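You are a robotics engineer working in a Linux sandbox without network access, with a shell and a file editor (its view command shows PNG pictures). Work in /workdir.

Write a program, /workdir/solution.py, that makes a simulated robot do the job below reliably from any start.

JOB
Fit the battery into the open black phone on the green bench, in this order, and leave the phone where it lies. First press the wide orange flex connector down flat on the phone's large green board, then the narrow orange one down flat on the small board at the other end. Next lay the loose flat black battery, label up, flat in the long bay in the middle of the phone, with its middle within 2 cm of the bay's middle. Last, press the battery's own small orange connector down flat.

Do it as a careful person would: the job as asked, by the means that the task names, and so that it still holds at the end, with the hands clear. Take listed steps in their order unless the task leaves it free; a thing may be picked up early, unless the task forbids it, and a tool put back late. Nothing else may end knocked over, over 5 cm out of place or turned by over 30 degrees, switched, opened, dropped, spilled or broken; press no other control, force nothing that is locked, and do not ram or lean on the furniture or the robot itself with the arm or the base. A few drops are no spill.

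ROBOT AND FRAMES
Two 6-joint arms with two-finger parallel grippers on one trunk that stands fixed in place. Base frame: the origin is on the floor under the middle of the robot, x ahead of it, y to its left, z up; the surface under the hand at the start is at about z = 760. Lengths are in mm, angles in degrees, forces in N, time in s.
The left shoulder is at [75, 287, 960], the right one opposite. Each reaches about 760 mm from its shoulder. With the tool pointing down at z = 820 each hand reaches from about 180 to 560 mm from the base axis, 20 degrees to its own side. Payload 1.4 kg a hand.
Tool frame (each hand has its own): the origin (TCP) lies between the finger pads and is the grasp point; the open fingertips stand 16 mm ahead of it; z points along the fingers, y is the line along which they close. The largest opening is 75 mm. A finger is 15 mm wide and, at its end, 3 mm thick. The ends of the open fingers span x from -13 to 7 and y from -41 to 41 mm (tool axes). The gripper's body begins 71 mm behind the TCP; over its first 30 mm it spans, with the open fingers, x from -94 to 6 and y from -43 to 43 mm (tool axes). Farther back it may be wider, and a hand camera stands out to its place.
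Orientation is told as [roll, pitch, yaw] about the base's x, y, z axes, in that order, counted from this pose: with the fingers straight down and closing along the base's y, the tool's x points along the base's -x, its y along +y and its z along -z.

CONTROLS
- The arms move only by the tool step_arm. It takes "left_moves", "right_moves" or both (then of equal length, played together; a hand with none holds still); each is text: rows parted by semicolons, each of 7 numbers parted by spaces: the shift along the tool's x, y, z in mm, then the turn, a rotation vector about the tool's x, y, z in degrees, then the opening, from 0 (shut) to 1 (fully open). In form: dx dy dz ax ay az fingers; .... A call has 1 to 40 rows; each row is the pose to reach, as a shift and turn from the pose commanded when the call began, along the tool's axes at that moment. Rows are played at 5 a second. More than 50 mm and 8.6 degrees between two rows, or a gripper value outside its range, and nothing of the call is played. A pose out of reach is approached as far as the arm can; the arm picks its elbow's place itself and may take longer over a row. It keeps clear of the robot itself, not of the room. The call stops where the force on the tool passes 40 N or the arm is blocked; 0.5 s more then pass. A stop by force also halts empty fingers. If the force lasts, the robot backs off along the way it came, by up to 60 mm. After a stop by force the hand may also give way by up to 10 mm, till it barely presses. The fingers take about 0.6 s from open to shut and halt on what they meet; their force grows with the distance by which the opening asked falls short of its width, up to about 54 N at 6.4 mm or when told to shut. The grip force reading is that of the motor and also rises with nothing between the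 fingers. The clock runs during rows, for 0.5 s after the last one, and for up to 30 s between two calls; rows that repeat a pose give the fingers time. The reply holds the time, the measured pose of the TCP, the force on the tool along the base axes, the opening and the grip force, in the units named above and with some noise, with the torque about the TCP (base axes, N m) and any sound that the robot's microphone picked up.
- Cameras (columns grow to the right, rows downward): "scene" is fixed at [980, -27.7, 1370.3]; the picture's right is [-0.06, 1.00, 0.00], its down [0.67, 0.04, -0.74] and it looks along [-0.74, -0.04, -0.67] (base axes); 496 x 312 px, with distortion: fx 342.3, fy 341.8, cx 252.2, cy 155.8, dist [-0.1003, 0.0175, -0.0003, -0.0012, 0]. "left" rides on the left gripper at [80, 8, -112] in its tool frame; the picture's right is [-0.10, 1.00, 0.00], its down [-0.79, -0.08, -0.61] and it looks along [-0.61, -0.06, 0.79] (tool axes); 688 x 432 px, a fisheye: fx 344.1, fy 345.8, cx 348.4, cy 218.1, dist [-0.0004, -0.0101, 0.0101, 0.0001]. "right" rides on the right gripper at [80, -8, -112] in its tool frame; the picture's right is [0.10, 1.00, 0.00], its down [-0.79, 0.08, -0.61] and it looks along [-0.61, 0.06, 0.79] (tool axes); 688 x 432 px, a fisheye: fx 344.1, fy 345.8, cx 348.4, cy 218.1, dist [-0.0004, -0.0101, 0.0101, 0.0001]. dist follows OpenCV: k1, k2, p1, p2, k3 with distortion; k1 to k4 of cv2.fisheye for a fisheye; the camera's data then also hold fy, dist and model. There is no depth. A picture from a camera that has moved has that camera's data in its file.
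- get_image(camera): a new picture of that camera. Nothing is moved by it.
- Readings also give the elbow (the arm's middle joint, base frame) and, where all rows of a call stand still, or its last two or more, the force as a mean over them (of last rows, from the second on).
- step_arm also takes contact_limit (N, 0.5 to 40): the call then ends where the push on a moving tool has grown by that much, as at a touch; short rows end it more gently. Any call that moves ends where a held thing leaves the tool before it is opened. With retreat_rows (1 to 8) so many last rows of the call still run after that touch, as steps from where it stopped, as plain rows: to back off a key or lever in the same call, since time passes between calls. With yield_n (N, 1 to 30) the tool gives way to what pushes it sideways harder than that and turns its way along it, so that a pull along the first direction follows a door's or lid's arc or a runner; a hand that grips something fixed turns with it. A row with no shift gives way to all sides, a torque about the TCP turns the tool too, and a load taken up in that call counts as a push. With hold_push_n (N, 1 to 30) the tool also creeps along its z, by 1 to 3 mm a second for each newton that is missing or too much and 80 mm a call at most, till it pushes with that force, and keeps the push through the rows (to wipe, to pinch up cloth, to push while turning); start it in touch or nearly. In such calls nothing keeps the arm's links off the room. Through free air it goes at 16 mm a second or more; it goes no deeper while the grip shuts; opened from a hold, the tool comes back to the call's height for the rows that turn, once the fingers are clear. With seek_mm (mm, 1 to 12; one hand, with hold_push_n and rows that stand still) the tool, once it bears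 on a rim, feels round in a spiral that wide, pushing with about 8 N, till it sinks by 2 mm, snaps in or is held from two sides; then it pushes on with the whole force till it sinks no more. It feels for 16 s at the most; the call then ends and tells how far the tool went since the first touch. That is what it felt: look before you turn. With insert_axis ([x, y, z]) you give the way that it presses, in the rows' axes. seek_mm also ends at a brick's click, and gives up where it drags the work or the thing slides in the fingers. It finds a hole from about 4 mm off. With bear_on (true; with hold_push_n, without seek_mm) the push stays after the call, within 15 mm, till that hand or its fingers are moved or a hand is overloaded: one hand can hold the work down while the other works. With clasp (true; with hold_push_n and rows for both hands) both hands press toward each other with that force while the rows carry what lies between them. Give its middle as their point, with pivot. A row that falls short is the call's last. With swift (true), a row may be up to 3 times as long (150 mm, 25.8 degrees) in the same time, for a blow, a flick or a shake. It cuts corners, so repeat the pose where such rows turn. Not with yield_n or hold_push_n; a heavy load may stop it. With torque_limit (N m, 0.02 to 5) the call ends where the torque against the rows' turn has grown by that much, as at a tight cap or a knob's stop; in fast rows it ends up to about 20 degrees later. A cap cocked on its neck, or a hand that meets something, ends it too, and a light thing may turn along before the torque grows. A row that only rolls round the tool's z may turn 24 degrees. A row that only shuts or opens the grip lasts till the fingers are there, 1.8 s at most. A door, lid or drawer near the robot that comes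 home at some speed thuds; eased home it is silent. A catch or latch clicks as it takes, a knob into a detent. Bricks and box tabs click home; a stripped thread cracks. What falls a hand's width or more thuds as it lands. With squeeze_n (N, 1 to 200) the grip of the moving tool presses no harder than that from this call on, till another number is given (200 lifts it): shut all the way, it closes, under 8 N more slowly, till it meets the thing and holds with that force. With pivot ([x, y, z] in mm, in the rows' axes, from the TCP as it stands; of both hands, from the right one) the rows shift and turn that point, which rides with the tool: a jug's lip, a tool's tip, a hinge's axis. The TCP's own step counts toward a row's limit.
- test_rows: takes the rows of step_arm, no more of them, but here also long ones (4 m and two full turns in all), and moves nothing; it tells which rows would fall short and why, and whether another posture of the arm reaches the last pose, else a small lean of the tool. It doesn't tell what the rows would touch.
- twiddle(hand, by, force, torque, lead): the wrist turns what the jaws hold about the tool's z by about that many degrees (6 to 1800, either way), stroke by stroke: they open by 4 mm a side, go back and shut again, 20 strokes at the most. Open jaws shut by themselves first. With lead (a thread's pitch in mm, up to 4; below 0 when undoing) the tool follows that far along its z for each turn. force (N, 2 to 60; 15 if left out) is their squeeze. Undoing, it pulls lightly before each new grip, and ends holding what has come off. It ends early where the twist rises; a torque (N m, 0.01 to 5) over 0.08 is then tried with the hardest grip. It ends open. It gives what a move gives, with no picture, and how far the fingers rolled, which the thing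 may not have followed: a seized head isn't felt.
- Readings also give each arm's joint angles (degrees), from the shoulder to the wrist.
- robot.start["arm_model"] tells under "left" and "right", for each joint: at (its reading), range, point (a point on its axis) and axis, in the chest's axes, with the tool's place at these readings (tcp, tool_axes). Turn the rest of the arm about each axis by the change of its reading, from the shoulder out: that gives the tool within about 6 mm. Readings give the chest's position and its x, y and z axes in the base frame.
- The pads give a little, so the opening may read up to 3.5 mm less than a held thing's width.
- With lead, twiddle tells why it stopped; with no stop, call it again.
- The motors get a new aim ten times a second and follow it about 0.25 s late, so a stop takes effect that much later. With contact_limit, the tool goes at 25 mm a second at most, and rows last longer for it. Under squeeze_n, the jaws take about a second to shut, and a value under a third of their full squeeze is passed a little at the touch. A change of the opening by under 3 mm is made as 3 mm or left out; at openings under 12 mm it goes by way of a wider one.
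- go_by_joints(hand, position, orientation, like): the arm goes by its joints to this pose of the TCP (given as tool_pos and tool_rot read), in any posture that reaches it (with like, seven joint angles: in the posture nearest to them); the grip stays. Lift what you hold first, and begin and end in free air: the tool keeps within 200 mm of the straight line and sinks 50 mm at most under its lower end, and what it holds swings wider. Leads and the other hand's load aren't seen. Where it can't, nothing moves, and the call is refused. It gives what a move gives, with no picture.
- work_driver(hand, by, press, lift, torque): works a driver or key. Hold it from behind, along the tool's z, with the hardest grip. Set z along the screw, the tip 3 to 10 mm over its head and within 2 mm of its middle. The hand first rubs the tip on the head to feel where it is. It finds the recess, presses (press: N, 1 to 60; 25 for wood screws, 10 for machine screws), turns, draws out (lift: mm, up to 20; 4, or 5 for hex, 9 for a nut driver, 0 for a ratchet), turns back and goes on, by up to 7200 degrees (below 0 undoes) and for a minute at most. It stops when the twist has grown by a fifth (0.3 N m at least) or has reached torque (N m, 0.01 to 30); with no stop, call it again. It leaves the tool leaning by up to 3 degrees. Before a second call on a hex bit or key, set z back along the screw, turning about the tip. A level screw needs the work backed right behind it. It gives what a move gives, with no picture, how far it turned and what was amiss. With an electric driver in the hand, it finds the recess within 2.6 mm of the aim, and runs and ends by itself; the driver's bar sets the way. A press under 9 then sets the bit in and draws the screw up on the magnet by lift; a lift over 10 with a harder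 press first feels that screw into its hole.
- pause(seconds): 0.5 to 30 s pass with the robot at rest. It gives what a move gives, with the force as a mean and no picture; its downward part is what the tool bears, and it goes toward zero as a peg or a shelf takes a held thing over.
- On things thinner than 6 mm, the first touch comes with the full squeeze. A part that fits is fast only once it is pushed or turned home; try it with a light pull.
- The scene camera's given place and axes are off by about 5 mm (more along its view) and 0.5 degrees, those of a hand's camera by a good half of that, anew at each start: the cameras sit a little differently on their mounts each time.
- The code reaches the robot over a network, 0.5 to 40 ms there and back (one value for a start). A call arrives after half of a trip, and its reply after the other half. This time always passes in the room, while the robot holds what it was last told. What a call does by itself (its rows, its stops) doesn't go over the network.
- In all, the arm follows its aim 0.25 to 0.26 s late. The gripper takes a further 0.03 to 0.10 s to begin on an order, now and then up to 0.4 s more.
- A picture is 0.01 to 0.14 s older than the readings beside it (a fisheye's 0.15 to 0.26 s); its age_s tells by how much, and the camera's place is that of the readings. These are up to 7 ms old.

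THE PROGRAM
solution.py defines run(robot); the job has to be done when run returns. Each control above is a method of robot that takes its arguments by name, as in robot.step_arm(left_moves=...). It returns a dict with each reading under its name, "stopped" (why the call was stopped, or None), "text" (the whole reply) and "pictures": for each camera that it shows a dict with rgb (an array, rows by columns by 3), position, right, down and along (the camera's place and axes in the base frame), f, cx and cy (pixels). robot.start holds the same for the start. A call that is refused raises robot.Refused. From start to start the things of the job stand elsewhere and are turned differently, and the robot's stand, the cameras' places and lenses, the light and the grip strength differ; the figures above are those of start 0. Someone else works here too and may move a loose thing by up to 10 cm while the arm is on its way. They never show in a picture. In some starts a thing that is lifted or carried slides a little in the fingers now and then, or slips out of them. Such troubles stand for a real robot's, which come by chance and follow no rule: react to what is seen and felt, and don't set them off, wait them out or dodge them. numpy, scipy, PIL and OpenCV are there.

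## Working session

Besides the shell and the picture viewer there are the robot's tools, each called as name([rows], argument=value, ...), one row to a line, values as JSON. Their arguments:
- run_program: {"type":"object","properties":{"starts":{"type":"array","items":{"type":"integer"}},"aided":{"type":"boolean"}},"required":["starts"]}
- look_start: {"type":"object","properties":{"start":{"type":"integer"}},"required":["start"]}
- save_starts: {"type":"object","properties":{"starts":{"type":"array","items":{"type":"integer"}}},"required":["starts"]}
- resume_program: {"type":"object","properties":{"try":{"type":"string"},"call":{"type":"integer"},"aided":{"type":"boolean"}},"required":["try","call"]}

Start 0 reads:
clock: 0.0
left_tool_pos: [258.9, 85.9, 993.8]
left_tool_rot: [-0.3, -0.1, -0.2]
left_ft_force: [-0.7, 1.1, -0.6]
left_torque: [0.02, 0.02, 0.0]
left_grip_width: 75.0
left_gripper_force: 0.0
left_joint angles: [41.3, 11.1, 0.0, 89.2, 79.4, 89.9, 41.2]
left_elbow: [113.0, 253.0, 1219.1]
right_tool_pos: [323.6, -225.7, 948.8]
right_tool_rot: [0.2, -0.1, 0.1]
right_ft_force: [0.0, -0.1, -0.8]
right_torque: [-0.02, -0.02, 0.02]
right_grip_width: 75.0
right_gripper_force: 0.0
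right_joint angles: [13.5, 9.9, 0.0, 100.9, 69.1, 89.8, 13.4]
right_elbow: [124.0, -284.9, 1219.9]
chest position: [0.1, -0.0, 959.9]
chest axes: [[1.0, 0.0, 0.0], [0.0, 1.0, 0.0], [0.0, 0.0, 1.0]]
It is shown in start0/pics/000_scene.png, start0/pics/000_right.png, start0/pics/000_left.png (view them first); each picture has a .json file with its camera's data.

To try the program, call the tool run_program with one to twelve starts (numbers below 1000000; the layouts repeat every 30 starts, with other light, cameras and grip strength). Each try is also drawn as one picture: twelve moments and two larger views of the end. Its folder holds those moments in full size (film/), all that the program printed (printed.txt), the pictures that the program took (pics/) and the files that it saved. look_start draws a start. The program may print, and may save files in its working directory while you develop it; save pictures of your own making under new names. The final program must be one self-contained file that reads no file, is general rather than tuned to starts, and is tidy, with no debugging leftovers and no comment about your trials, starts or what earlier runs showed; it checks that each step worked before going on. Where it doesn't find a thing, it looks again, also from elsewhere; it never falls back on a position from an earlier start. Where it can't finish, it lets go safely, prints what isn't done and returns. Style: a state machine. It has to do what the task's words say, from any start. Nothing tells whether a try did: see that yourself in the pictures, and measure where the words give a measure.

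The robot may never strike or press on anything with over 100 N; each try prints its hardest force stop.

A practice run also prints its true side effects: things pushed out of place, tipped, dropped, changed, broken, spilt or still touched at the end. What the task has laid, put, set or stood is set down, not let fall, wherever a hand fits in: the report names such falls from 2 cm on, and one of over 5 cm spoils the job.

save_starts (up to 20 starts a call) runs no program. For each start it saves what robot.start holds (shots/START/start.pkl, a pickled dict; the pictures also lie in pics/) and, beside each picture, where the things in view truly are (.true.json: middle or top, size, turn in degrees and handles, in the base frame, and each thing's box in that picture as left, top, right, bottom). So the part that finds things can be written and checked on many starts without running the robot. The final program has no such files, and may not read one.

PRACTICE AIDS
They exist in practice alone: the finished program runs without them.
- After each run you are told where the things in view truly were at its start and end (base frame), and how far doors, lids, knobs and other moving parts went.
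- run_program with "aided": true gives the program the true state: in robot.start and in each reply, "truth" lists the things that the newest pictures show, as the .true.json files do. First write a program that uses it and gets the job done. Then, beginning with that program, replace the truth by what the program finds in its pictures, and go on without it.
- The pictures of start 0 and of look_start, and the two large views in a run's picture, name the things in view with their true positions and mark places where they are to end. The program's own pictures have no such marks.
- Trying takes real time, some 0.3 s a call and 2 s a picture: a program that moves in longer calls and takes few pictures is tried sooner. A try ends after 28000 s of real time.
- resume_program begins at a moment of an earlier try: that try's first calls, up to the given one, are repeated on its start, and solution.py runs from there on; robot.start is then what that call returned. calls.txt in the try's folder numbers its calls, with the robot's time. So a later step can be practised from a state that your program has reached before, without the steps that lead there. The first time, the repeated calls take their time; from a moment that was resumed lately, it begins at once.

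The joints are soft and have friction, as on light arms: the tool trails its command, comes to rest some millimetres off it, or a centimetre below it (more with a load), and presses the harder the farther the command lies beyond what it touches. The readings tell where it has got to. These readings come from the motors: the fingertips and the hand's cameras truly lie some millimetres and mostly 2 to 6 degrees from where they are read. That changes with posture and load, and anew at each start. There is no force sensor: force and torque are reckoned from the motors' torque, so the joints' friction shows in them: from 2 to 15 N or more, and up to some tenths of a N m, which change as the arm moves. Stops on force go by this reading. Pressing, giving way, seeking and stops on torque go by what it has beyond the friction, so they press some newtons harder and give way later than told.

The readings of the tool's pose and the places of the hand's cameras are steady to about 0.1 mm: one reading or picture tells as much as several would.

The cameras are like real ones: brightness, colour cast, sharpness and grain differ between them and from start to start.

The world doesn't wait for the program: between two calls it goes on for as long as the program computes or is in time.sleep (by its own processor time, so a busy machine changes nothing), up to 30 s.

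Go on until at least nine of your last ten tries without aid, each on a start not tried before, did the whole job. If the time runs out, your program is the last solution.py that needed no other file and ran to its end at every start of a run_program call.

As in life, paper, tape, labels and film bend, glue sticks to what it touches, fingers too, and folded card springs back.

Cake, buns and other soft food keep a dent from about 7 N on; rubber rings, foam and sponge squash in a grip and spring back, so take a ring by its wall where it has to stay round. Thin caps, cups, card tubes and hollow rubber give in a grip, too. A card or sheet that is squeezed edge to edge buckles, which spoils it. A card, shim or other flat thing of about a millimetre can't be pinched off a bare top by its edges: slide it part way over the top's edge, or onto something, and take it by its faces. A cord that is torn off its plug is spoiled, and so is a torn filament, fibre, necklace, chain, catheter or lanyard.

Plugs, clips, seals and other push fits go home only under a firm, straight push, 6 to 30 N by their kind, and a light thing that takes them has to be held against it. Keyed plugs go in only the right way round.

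```bash
cd /workdir; ls -laR . | head -50; cat start0/pics/*.json; nproc; free -g; python3 -V
```

```text
.:
total 16
drwxr-xr-x  4 agent agent 4096 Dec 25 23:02 .
drwxr-xr-x 22 root  root  4096 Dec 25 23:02 ..
drwxr-xr-x  2 agent agent 4096 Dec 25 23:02 pics
drwxr-xr-x  3 agent agent 4096 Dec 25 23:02 start0

./pics:
total 8
drwxr-xr-x 2 agent agent 4096 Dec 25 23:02 .
drwxr-xr-x 4 agent agent 4096 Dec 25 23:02 ..

./start0:
total 12
drwxr-xr-x 3 agent agent 4096 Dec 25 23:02 .
drwxr-xr-x 4 agent agent 4096 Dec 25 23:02 ..
drwxr-xr-x 2 agent agent 4096 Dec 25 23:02 pics

./start0/pics:
total 1212
drwxr-xr-x 2 agent agent   4096 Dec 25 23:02 .
drwxr-xr-x 3 agent agent   4096 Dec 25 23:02 ..
-rw-r--r-- 1 agent agent    274 Jan  1  1970 000_left.json
-rw-r--r-- 1 agent agent 453059 Jan  1  1970 000_left.png
-rw-r--r-- 1 agent agent    273 Jan  1  1970 000_right.json
-rw-r--r-- 1 agent agent 473646 Jan  1  1970 000_right.png
-rw-r--r-- 1 agent agent    274 Jan  1  1970 000_scene.json
-rw-r--r-- 1 agent agent 288597 Jan  1  1970 000_scene.png
{"position": [179.3, 95.2, 1104.5], "right": [0.0994, 0.9951, -0.0053], "down": [0.7858, -0.0753, 0.6139], "along": [0.6104, -0.0653, -0.7894], "f": 344.1, "cx": 348.4, "cy": 218.1, "fy": 345.8, "dist": [-0.0004, -0.0101, 0.0101, 0.0001], "model": "fisheye", "age_s": 0.208}{"position": [242.9, -234.0, 1060.3], "right": [-0.0992, 0.9951, 0.0025], "down": [0.7859, 0.0768, 0.6136], "along": [0.6103, 0.0628, -0.7897], "f": 344.1, "cx": 348.4, "cy": 218.1, "fy": 345.8, "dist": [-0.0004, -0.0101, 0.0101, 0.0001], "model": "fisheye", "age_s": 0.23}{"position": [980.0, -27.7, 1370.3], "right": [-0.0591, 0.9982, 0.0], "down": [0.673, 0.0399, -0.7386], "along": [-0.7373, -0.0437, -0.6742], "f": 342.3, "cx": 252.2, "cy": 155.8, "fy": 341.8, "dist":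 [-0.1003, 0.0175, -0.0003, -0.0012, 0], "model": "radial", "age_s": 0.05}2
               total        used        free      shared  buff/cache   available
Mem:               3           0           3           0           0           3
Swap:              0           0           0
Python 3.13.15
```

View /workdir/start0/pics/000_scene.png

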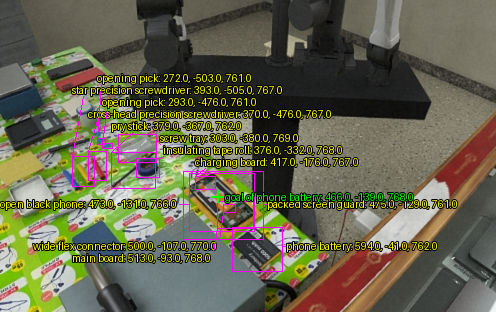

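View /workdir/start0/pics/000_right.png

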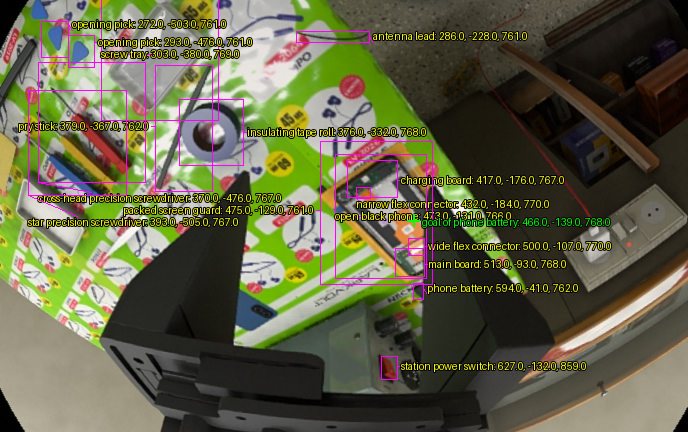

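View /workdir/start0/pics/000_left.png

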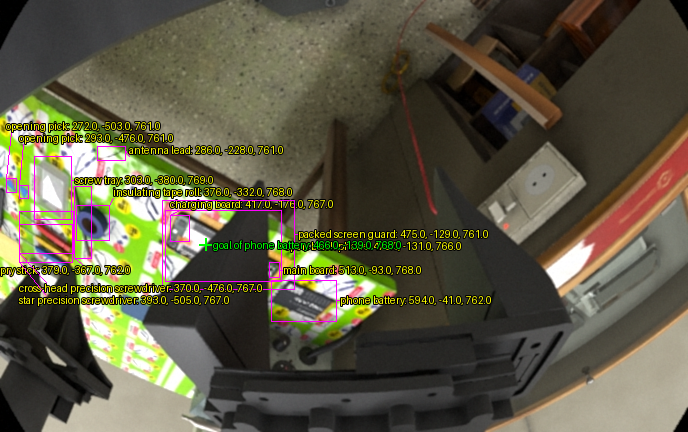

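save_starts(starts=[0,1,2,3,4,5,6,7,8,9,10,11,12,13,14,15,16,17,18,19])

```text
shots/0: start.pkl, pics/000_scene.true.json, pics/000_right.true.json, pics/000_left.true.json
shots/1: start.pkl, pics/000_scene.true.json, pics/000_right.true.json, pics/000_left.true.json
shots/2: start.pkl, pics/000_scene.true.json, pics/000_right.true.json, pics/000_left.true.json
shots/3: start.pkl, pics/000_scene.true.json, pics/000_right.true.json, pics/000_left.true.json
shots/4: start.pkl, pics/000_scene.true.json, pics/000_right.true.json, pics/000_left.true.json
shots/5: start.pkl, pics/000_scene.true.json, pics/000_right.true.json, pics/000_left.true.json
shots/6: start.pkl, pics/000_scene.true.json, pics/000_right.true.json, pics/000_left.true.json
shots/7: start.pkl, pics/000_scene.true.json, pics/000_right.true.json, pics/000_left.true.json
shots/8: start.pkl, pics/000_scene.true.json, pics/000_right.true.json, pics/000_left.true.json
shots/9: start.pkl, pics/000_scene.true.json, pics/000_right.true.json, pics/000_left.true.json
shots/10: start.pkl, pics/000_scene.true.json, pics/000_right.true.json, pics/000_left.true.json
shots/11: start.pkl, pics/000_scene.true.json, pics/000_right.true.json, pics/000_left.true.json
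shots/12: start.pkl, pics/000_scene.true.json, pics/000_right.true.json, pics/000_left.true.json
shots/13: start.pkl, pics/000_scene.true.json, pics/000_right.true.json, pics/000_left.true.json
shots/14: start.pkl, pics/000_scene.true.json, pics/000_right.true.json, pics/000_left.true.json
shots/15: start.pkl, pics/000_scene.true.json, pics/000_right.true.json, pics/000_left.true.json
shots/16: start.pkl, pics/000_scene.true.json, pics/000_right.true.json, pics/000_left.true.json
shots/17: start.pkl, pics/000_scene.true.json, pics/000_right.true.json, pics/000_left.true.json
shots/18: start.pkl, pics/000_scene.true.json, pics/000_right.true.json, pics/000_left.true.json
shots/19: start.pkl, pics/000_scene.true.json, pics/000_right.true.json, pics/000_left.true.json
```

```bash
cd /workdir; ls -R shots/0; cat shots/0/pics/000_scene.true.json; echo; python3 -c "
import pickle
s=pickle.load(open('shots/0/start.pkl','rb'))
for k,v in s.items():
    if k=='pictures':
        for c,p in v.items(): print(c,{a:(b if a!='rgb' else b.shape) for a,b in p.items()})
    else: print(k,':',v)
"
```

```text
shots/0:
pics
start.pkl

shots/0/pics:
000_left.json
000_left.png
000_left.true.json
000_right.json
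000_right.png
000_right.true.json
000_scene.json
000_scene.png
000_scene.true.json
{"time_s": 0.0, "things": [{"name": "wide flex connector", "centre": [500.0, -107.0, 770.0], "handles": [[502.0, -105.0, 772.0]], "moves": "turns", "axis": [0.69, -0.72, 0.0], "pivot": [495.0, -110.0, 767.0], "now": 24.1, "shut_open": [0.0, 100.0], "box": [223, 204, 235, 212]}, {"name": "narrow flex connector", "centre": [432.0, -184.0, 770.0], "handles": [[431.0, -185.0, 771.0]], "moves": "turns", "axis": [-0.69, 0.72, 0.0], "pivot": [430.0, -173.0, 767.0], "now": 22.0, "shut_open": [0.0, 100.0]}, {"name": "phone battery", "centre": [594.0, -41.0, 762.0], "size": [85.0, 63.0, 5.0], "yaw": -135.0, "tilt": 0, "foot_top_z": [760.0, 765.0], "box": [232, 227, 282, 271]}, {"name": "open black phone", "centre": [473.0, -131.0, 766.0], "size": [164.0, 76.0, 9.0], "yaw": -136.0, "tilt": 0, "foot_top_z": [761.0, 770.0], "box": [189, 173, 254, 231]}, {"name": "antenna lead", "centre": [286.0, -228.0, 761.0], "corners": [[284.0, -257.0, 761.0], [281.0, -199.0, 760.0], [281.0, -199.0, 760.0], [284.0, -257.0, 761.0]], "top_z": 761.0}, {"name": "charging board", "centre": [417.0, -176.0, 767.0], "size": [16.0, 52.0, 3.0], "yaw": -136.0, "tilt": 0, "foot_top_z": [765.0, 768.0], "box": [195, 176, 215, 189]}, {"name": "insulating tape roll", "centre": [376.0, -332.0, 768.0], "size": [54.0, 53.0, 17.0], "yaw": -135.0, "tilt": 0, "foot_top_z": [760.0, 777.0], "box": [136, 158, 159, 177]}, {"name": "screw tray", "centre": [303.0, -380.0, 769.0], "size": [60.0, 85.0, 18.0], "yaw": -135.0, "tilt": 0, "foot_top_z": [760.0, 778.0], "box": [118, 134, 156, 162]}, {"name": "pry stick", "centre": [379.0, -367.0, 762.0], "size": [150.0, 6.0, 4.0], "yaw": -29.0, "tilt": 0, "foot_top_z": [760.0, 764.0], "box": [111, 152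, 155, 188]}, {"name": "packed screen guard", "centre": [475.0, -129.0, 761.0], "size": [178.0, 100.0, 1.0], "yaw": -136.0, "tilt": 0, "foot_top_z": [760.0, 761.0], "box": [183, 171, 263, 239]}, {"name": "main board", "centre": [513.0, -93.0, 768.0], "size": [45.0, 69.0, 3.0], "yaw": -138.0, "tilt": 0, "foot_top_z": [766.0, 770.0], "box": [217, 201, 253, 228]}, {"name": "cross-head precision screwdriver", "centre": [370.0, -476.0, 767.0], "size": [130.0, 16.0, 14.0], "yaw": -140.0, "tilt": 0, "foot_top_z": [760.0, 774.0], "box": [88, 151, 106, 180]}, {"name": "opening pick", "centre": [293.0, -476.0, 761.0], "size": [21.0, 25.0, 1.0], "yaw": -135.0, "tilt": 0, "foot_top_z": [760.0, 761.0], "box": [102, 143, 112, 148]}, {"name": "station power switch", "centre": [627.0, -132.0, 859.0], "handles": [[624.0, -129.0, 867.0]], "moves": "turns", "axis": [0.71, 0.71, 0.0], "pivot": [628.0, -133.0, 859.0], "now": -11.0, "shut_open": [-11.0, 11.0]}, {"name": "star precision screwdriver", "centre": [393.0, -505.0, 767.0], "size": [130.0, 16.0, 14.0], "yaw": -136.0, "tilt": 0, "foot_top_z": [760.0, 774.0], "box": [72, 156, 94, 186]}, {"name": "opening pick", "centre": [272.0, -503.0, 761.0], "size": [21.0, 25.0, 1.0], "yaw": -85.0, "tilt": 0, "foot_top_z": [760.0, 761.0], "box": [97, 138, 105, 144]}]}
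stopped : None
text : clock: 0.0
left_tool_pos: [258.9, 85.9, 993.8]
left_tool_rot: [-0.3, -0.1, -0.2]
left_ft_force: [-0.7, 1.1, -0.6]
left_torque: [0.02, 0.02, 0.0]
left_grip_width: 75.0
left_gripper_force: 0.0
left_joint angles: [41.3, 11.1, 0.0, 89.2, 79.4, 89.9, 41.2]
left_elbow: [113.0, 253.0, 1219.1]
right_tool_pos: [323.6, -225.7, 948.8]
right_tool_rot: [0.2, -0.1, 0.1]
right_ft_force: [0.0, -0.1, -0.8]
right_torque: [-0.02, -0.02, 0.02]
right_grip_width: 75.0
right_gripper_force: 0.0
right_joint angles: [13.5, 9.9, 0.0, 100.9, 69.1, 89.8, 13.4]
right_elbow: [124.0, -284.9, 1219.9]
chest position: [0.1, -0.0, 959.9]
chest axes: [[1.0, 0.0, 0.0], [0.0, 1.0, 0.0], [0.0, 0.0, 1.0]]
clock : 0.0
left_tool_pos : [258.9, 85.9, 993.8]
left_tool_rot : [-0.3, -0.1, -0.2]
left_ft_force : [-0.7, 1.1, -0.6]
left_torque : [0.02, 0.02, 0.0]
left_grip_width : 75.0
left_gripper_force : 0.0
left_joint angles : [41.3, 11.1, 0.0, 89.2, 79.4, 89.9, 41.2]
left_elbow : [113.0, 253.0, 1219.1]
right_tool_pos : [323.6, -225.7, 948.8]
right_tool_rot : [0.2, -0.1, 0.1]
right_ft_force : [0.0, -0.1, -0.8]
right_torque : [-0.02, -0.02, 0.02]
right_grip_width : 75.0
right_gripper_force : 0.0
right_joint angles : [13.5, 9.9, 0.0, 100.9, 69.1, 89.8, 13.4]
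right_elbow : [124.0, -284.9, 1219.9]
chest position : [0.1, -0.0, 959.9]
chest axes : [[1.0, 0.0, 0.0], [0.0, 1.0, 0.0], [0.0, 0.0, 1.0]]
scene {'position': array([ 980. ,  -27.7, 1370.3]), 'right': array([-0.0591,  0.9982,  0.    ]), 'down': array([ 0.673 ,  0.0399, -0.7386]), 'along': array([-0.7373, -0.0437, -0.6742]), 'f': 342.3, 'cx': 252.2, 'cy': 155.8, 'fy': 341.8, 'dist': array([-0.1003,  0.0175, -0.0003, -0.0012,  0.    ]), 'model': 'radial', 'age_s': 0.05, 'rgb': (312, 496, 3)}
right {'position': array([ 242.9, -234. , 1060.3]), 'right': array([-0.0992,  0.9951,  0.0025]), 'down': array([0.7859, 0.0768, 0.6136]), 'along': array([ 0.6103,  0.0628, -0.7897]), 'f': 344.1, 'cx': 348.4, 'cy': 218.1, 'fy': 345.8, 'dist': array([-0.0004, -0.0101,  0.0101,  0.0001]), 'model': 'fisheye', 'age_s': 0.23, 'rgb': (432, 688, 3)}
left {'position': array([ 179.3,   95.2, 1104.5]), 'right': array([ 0.0994,  0.9951, -0.0053]), 'down': array([ 0.7858, -0.0753,  0.6139]), 'along': array([ 0.6104, -0.0653, -0.7894]), 'f': 344.1, 'cx': 348.4, 'cy': 218.1, 'fy': 345.8, 'dist': array([-0.0004, -0.0101,  0.0101,  0.0001]), 'model': 'fisheye', 'age_s': 0.208, 'rgb': (432, 688, 3)}
arm_model : {'left': {'at': [41.34, 11.14, 0.0, 89.18, 79.44, 89.87, 41.19], 'range': [[-148.0, 173.0], [-88.0, 118.0], [0.0, 0.0], [2.0, 175.0], [-88.0, 88.0], [2.0, 178.0], [-118.0, 118.0]], 'point': [[60.0, 300.0, -40.9], [75.0, 286.8, 0.0], [75.0, 286.8, 0.0], [113.3, 253.1, 259.0], [302.3, 86.8, 274.1], [332.2, 60.5, 200.3], [302.6, 86.4, 164.8]], 'axis': [[0.0, 0.0, -1.0], [0.6605, 0.7508, 0.0], [0.0, 0.0, 0.0], [0.6605, 0.7508, 0.0], [0.6605, 0.7508, 0.0], [0.7508, -0.6605, 0.004], [-0.0015, 0.0044, 1.0]], 'slides': [False, False, False, False, False, False, False], 'tcp': [258.8, 86.0, 33.8], 'tool_axes':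 [[-1.0, 0.0027, -0.0015], [0.0027, 1.0, -0.0044], [0.0015, -0.0044, -1.0]]}, 'right': {'at': [13.5, 9.93, 0.0, 100.86, 69.07, 89.82, 13.43], 'range': [[-148.0, 173.0], [-88.0, 118.0], [0.0, 0.0], [2.0, 175.0], [-88.0, 88.0], [2.0, 178.0], [-118.0, 118.0]], 'point': [[60.0, -300.0, -40.9], [79.4, -295.3, 0.0], [79.4, -295.3, 0.0], [123.7, -284.7, 260.0], [367.1, -226.2, 229.2], [405.7, -217.0, 155.3], [367.4, -226.1, 119.9]], 'axis': [[0.0, 0.0, 1.0], [-0.2335, 0.9724, 0.0], [0.0, 0.0, 0.0], [-0.2335, 0.9724, 0.0], [-0.2335, 0.9724, 0.0], [-0.9724, -0.2335, -0.0024], [0.0016, 0.0036, -1.0]], 'slides': [False, False, False, False, False, False, False], 'tcp': [323.6, -225.6, -11.2], 'tool_axes': [[-1.0, -0.0013, -0.0016], [-0.0013, 1.0, 0.0036], [0.0016, 0.0036, -1.0]]}}
```

save_starts(starts=[20,21,22,23,24,25,26,27,28,29])

```text
shots/20: start.pkl, pics/000_scene.true.json, pics/000_right.true.json, pics/000_left.true.json
shots/21: start.pkl, pics/000_scene.true.json, pics/000_right.true.json, pics/000_left.true.json
shots/22: start.pkl, pics/000_scene.true.json, pics/000_right.true.json, pics/000_left.true.json
shots/23: start.pkl, pics/000_scene.true.json, pics/000_right.true.json, pics/000_left.true.json
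shots/24: start.pkl, pics/000_scene.true.json, pics/000_right.true.json, pics/000_left.true.json
shots/25: start.pkl, pics/000_scene.true.json, pics/000_right.true.json, pics/000_left.true.json
shots/26: start.pkl, pics/000_scene.true.json, pics/000_right.true.json, pics/000_left.true.json
shots/27: start.pkl, pics/000_scene.true.json, pics/000_right.true.json, pics/000_left.true.json
shots/28: start.pkl, pics/000_scene.true.json, pics/000_right.true.json, pics/000_left.true.json
shots/29: start.pkl, pics/000_scene.true.json, pics/000_right.true.json, pics/000_left.true.json
```

```bash
cd /workdir; mkdir -p dev; cat > dev/list.py <<'E'
import json,pickle,numpy as np
for s in range(30):
    T={}
    for c in ['scene','right','left']:
        for t in json.load(open(f'shots/{s}/pics/000_{c}.true.json'))['things']:
            T.setdefault(t['name'],t)
    st=pickle.load(open(f'shots/{s}/start.pkl','rb'))
    p=T['open black phone'];b=T.get('phone battery')
    print(s,'ph',p['centre'],p['yaw'],'bat',b and (b['centre'],b['yaw'],b['size']),'w',T.get('wide flex connector',{}).get('now'),'n',T.get('narrow flex connector',{}).get('now'),'R',st['right_tool_pos'],'L',st['left_tool_pos'],st['pictures']['scene']['position'], 'sw',T.get('station power switch',{}).get('centre'))
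names=set()
for s in range(30):
    for c in ['scene','right','left']:
        for t in json.load(open(f'shots/{s}/pics/000_{c}.true.json'))['things']: names.add(t['name'])
print(names)
E
python3 dev/list.py
python3 -c "
import pickle,cv2,numpy as np
for k in range(3):
  ims=[]
  for s in range(k*12,min(30,k*12+12)):
    st=pickle.load(open(f'shots/{s}/start.pkl','rb'))
    im=st['pictures']['scene']['rgb'][:,:,::-1].copy()
    cv2.putText(im,str(s),(5,20),0,0.7,(0,255,255),2); ims.append(im)
  while len(ims)<12: ims.append(ims[0]*0)
  cv2.imwrite(f'dev/scenes{k}.png',np.vstack([np.hstack(ims[i*3:i*3+3]) for i in range(4)]))
st=pickle.load(open(f'shots/0/start.pkl','rb'))
cv2.imwrite('dev/a.png',cv2.resize(st['pictures']['scene']['rgb'][:,:,::-1],None,fx=3,fy=3,interpolation=cv2.INTER_CUBIC))
cv2.imwrite('dev/b.png',cv2.resize(st['pictures']['right']['rgb'][:,:,::-1],None,fx=2.2,fy=2.2,interpolation=cv2.INTER_CUBIC))
"
```

```text
0 ph [473.0, -131.0, 766.0] -136.0 bat ([594.0, -41.0, 762.0], -135.0, [85.0, 63.0, 5.0]) w 24.1 n 22.0 R [323.6, -225.7, 948.8] L [258.9, 85.9, 993.8] [ 980.   -27.7 1370.3] sw [627.0, -132.0, 859.0]
1 ph [367.0, -96.0, 766.0] -136.0 bat ([478.0, 6.0, 762.0], -135.0, [85.0, 63.0, 5.0]) w 24.1 n 22.0 R [347.1, -188.8, 925.7] L [262.6, 76.6, 976.1] [ 678.6  155.3 1502.4] sw [521.0, -96.0, 859.0]
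2 ph [473.0, -131.0, 766.0] -136.0 bat ([592.0, -22.0, 762.0], -135.0, [85.0, 63.0, 5.0]) w 24.1 n 22.0 R [322.7, -227.1, 957.3] L [326.5, 64.1, 926.5] [ 902.3 -277.8 1410.9] sw None
3 ph [402.0, -61.0, 766.0] -136.0 bat ([482.0, 82.0, 762.0], -135.0, [85.0, 63.0, 5.0]) w 24.1 n 22.0 R [311.4, -122.4, 1002.5] L [346.0, 189.7, 925.7] [ 869.8  210.8 1344.7] sw [556.0, -61.0, 859.0]
4 ph [402.0, -61.0, 766.0] -136.0 bat ([499.0, 79.0, 762.0], -135.0, [85.0, 63.0, 5.0]) w 24.1 n 22.0 R [298.8, -147.6, 963.5] L [399.6, 208.8, 926.7] [ 880.4  -86.8 1396.9] sw None
5 ph [367.0, -96.0, 766.0] -136.0 bat ([462.0, 33.0, 762.0], -135.0, [85.0, 63.0, 5.0]) w 24.1 n 22.0 R [383.6, -187.3, 926.0] L [255.9, 97.8, 1003.5] [ 715.8  298.7 1397.1] sw [521.0, -96.0, 859.0]
6 ph [437.0, -96.0, 766.0] -136.0 bat ([525.0, 14.0, 762.0], -135.0, [85.0, 63.0, 5.0]) w 24.1 n 22.0 R [386.5, -259.2, 925.1] L [366.2, 148.3, 926.1] [ 773.8  326.  1368.2] sw None
7 ph [437.0, -25.0, 766.0] -136.0 bat ([531.0, 91.0, 762.0], -135.0, [85.0, 63.0, 5.0]) w 24.1 n 22.0 R [258.8, -80.7, 1002.4] L [358.4, 163.7, 954.5] [ 957.5  207.8 1294.6] sw [591.0, -26.0, 859.0]
8 ph [402.0, -131.0, 766.0] -136.0 bat ([513.0, 31.0, 762.0], -135.0, [85.0, 63.0, 5.0]) w 24.1 n 22.0 R [277.1, -186.1, 1021.1] L [262.6, 66.6, 1006.4] [ 936.9 -102.4 1343.6] sw [556.0, -132.0, 859.0]
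9 ph [473.0, -131.0, 766.0] -136.0 bat ([597.0, -41.0, 762.0], -135.0, [85.0, 63.0, 5.0]) w 24.1 n 22.0 R [372.7, -276.8, 925.4] L [315.5, 105.8, 951.3] [ 493.3  554.5 1336.8] sw None
10 ph [437.0, -167.0, 766.0] -136.0 bat ([528.0, -27.0, 762.0], -135.0, [85.0, 63.0, 5.0]) w 24.1 n 22.0 R [303.5, -251.3, 1018.3] L [272.0, 30.5, 959.7] [1211.9 -145.8 1566.5] sw [591.0, -167.0, 859.0]
11 ph [437.0, -96.0, 766.0] -136.0 bat ([518.0, 61.0, 762.0], -135.0, [85.0, 63.0, 5.0]) w 24.1 n 22.0 R [356.9, -167.1, 957.3] L [309.1, 127.5, 1010.2] [ 694.9 -402.3 1437.2] sw [591.0, -96.0, 859.0]
12 ph [402.0, -61.0, 766.0] -136.0 bat ([471.0, 79.0, 762.0], -135.0, [85.0, 63.0, 5.0]) w 24.1 n 22.0 R [348.3, -186.8, 968.3] L [366.2, 146.4, 926.1] [ 791.1 -191.8 1433.2] sw None
13 ph [437.0, -96.0, 766.0] -136.0 bat ([544.0, 43.0, 762.0], -135.0, [85.0, 63.0, 5.0]) w 24.1 n 22.0 R [357.9, -163.8, 925.7] L [314.4, 114.9, 946.5] [ 907.5  -93.6 1409.2] sw [591.0, -96.0, 859.0]
14 ph [473.0, -61.0, 766.0] -136.0 bat ([581.0, 113.0, 762.0], -135.0, [85.0, 63.0, 5.0]) w 24.1 n 22.0 R [318.7, -97.4, 926.2] L [254.4, 96.7, 1013.4] [ 949.8  281.8 1347.1] sw [627.0, -61.0, 859.0]
15 ph [367.0, -96.0, 766.0] -136.0 bat ([465.0, 38.0, 762.0], -135.0, [85.0, 63.0, 5.0]) w 24.1 n 22.0 R [296.6, -152.0, 1005.3] L [312.3, 119.4, 951.3] [ 845.6  -97.8 1392.4] sw [521.0, -96.0, 859.0]
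16 ph [438.0, -96.0, 766.0] -136.0 bat ([528.0, 53.0, 762.0], -135.0, [85.0, 63.0, 5.0]) w 24.1 n 22.0 R [305.2, -133.1, 1008.6] L [258.8, 83.8, 1015.4] [ 641.2 -339.4 1509.7] sw [591.0, -96.0, 859.0]
17 ph [473.0, -131.0, 766.0] -136.0 bat ([617.0, -78.0, 762.0], -135.0, [85.0, 63.0, 5.0]) w 24.1 n None R [283.1, -176.9, 993.9] L [271.5, 36.4, 925.8] [ 731.4  342.8 1441.7] sw [627.0, -132.0, 859.0]
18 ph [367.0, -96.0, 766.0] -136.0 bat ([446.0, 40.0, 762.0], -135.0, [85.0, 63.0, 5.0]) w 24.1 n 22.0 R [341.0, -197.8, 977.1] L [371.9, 135.1, 926.5] [ 726.5  -50.9 1489.7] sw [521.0, -96.0, 859.0]
19 ph [437.0, -167.0, 766.0] -136.0 bat ([563.0, -27.0, 762.0], -135.0, [85.0, 63.0, 5.0]) w 24.1 n 22.0 R [349.4, -276.3, 925.5] L [329.7, 62.5, 926.0] [1011.1   35.3 1275.7] sw [591.0, -167.0, 859.0]
20 ph [473.0, -61.0, 766.0] -136.0 bat ([603.0, 16.0, 762.0], -135.0, [85.0, 63.0, 5.0]) w 24.1 n 22.0 R [345.1, -189.7, 925.6] L [310.5, 125.6, 954.1] [ 984.1  215.9 1321.6] sw None
21 ph [437.0, -25.0, 766.0] -136.0 bat ([548.0, 148.0, 762.0], -135.0, [85.0, 63.0, 5.0]) w 24.1 n 22.0 R [320.4, -89.5, 971.7] L [301.2, 143.5, 1000.7] [ 793.2 -224.7 1479.5] sw [591.0, -26.0, 859.0]
22 ph [437.0, -167.0, 766.0] -136.0 bat ([564.0, 2.0, 762.0], -135.0, [85.0, 63.0, 5.0]) w 24.1 n 22.0 R [327.7, -220.0, 925.1] L [324.6, 75.8, 926.9] [ 993.8 -202.2 1305.5] sw None
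23 ph [402.0, -131.0, 766.0] -136.0 bat ([486.0, 4.0, 762.0], -135.0, [85.0, 63.0, 5.0]) w 24.1 n 22.0 R [367.0, -211.8, 925.2] L [268.4, 48.0, 962.5] [1235.3   56.5 1468.3] sw [556.0, -132.0, 859.0]
24 ph [438.0, -96.0, 766.0] -136.0 bat ([557.0, 45.0, 762.0], -135.0, [85.0, 63.0, 5.0]) w 24.1 n 22.0 R [296.3, -150.9, 1014.5] L [322.5, 92.7, 926.4] [ 960.3  -29.4 1370.4] sw None
25 ph [438.0, -96.0, 766.0] -136.0 bat ([543.0, 79.0, 762.0], -135.0, [85.0, 63.0, 5.0]) w 24.1 n 22.0 R [313.9, -110.8, 974.1] L [317.1, 101.2, 926.5] [ 354.2 -533.9 1448.1] sw [591.0, -96.0, 859.0]
26 ph [438.0, -96.0, 766.0] -136.0 bat ([507.0, 38.0, 762.0], -135.0, [85.0, 63.0, 5.0]) w 24.1 n 22.0 R [291.2, -163.1, 1019.1] L [362.4, 156.0, 926.1] [ 940.9   98.9 1307. ] sw None
27 ph [437.0, -96.0, 766.0] -136.0 bat ([538.0, 35.0, 762.0], -135.0, [85.0, 63.0, 5.0]) w 24.1 n 22.0 R [349.6, -182.3, 925.7] L [259.9, 87.4, 1013.0] [ 854.8  343.1 1312.4] sw [591.0, -96.0, 859.0]
28 ph [402.0, -131.0, 766.0] -136.0 bat ([547.0, -52.0, 762.0], -135.0, [85.0, 63.0, 5.0]) w 24.1 n 22.0 R [281.6, -178.3, 997.2] L [320.4, 88.0, 926.6] [ 905.6   29.  1393.5] sw [556.0, -132.0, 859.0]
29 ph [437.0, -25.0, 766.0] -136.0 bat ([552.0, 110.0, 762.0], -135.0, [85.0, 63.0, 5.0]) w 24.1 n 22.0 R [368.7, -136.8, 925.9] L [303.9, 141.6, 973.0] [1022.8  137.  1785.7] sw None
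{'phone charger', 'phone battery', 'heat dial', 'star precision screwdriver', 'front camera module', 'open black phone', 'wide flex connector', 'antenna lead', 'opening pick', 'battery connector', 'air dial', 'narrow flex connector', 'back cover', 'USB plug', 'spare socket switch', 'charger socket switch', 'screw tray', 'cross-head precision screwdriver', 'insulating tape roll', 'packed screen guard', 'pry stick', 'main board', 'station power switch', 'charging board'}
```

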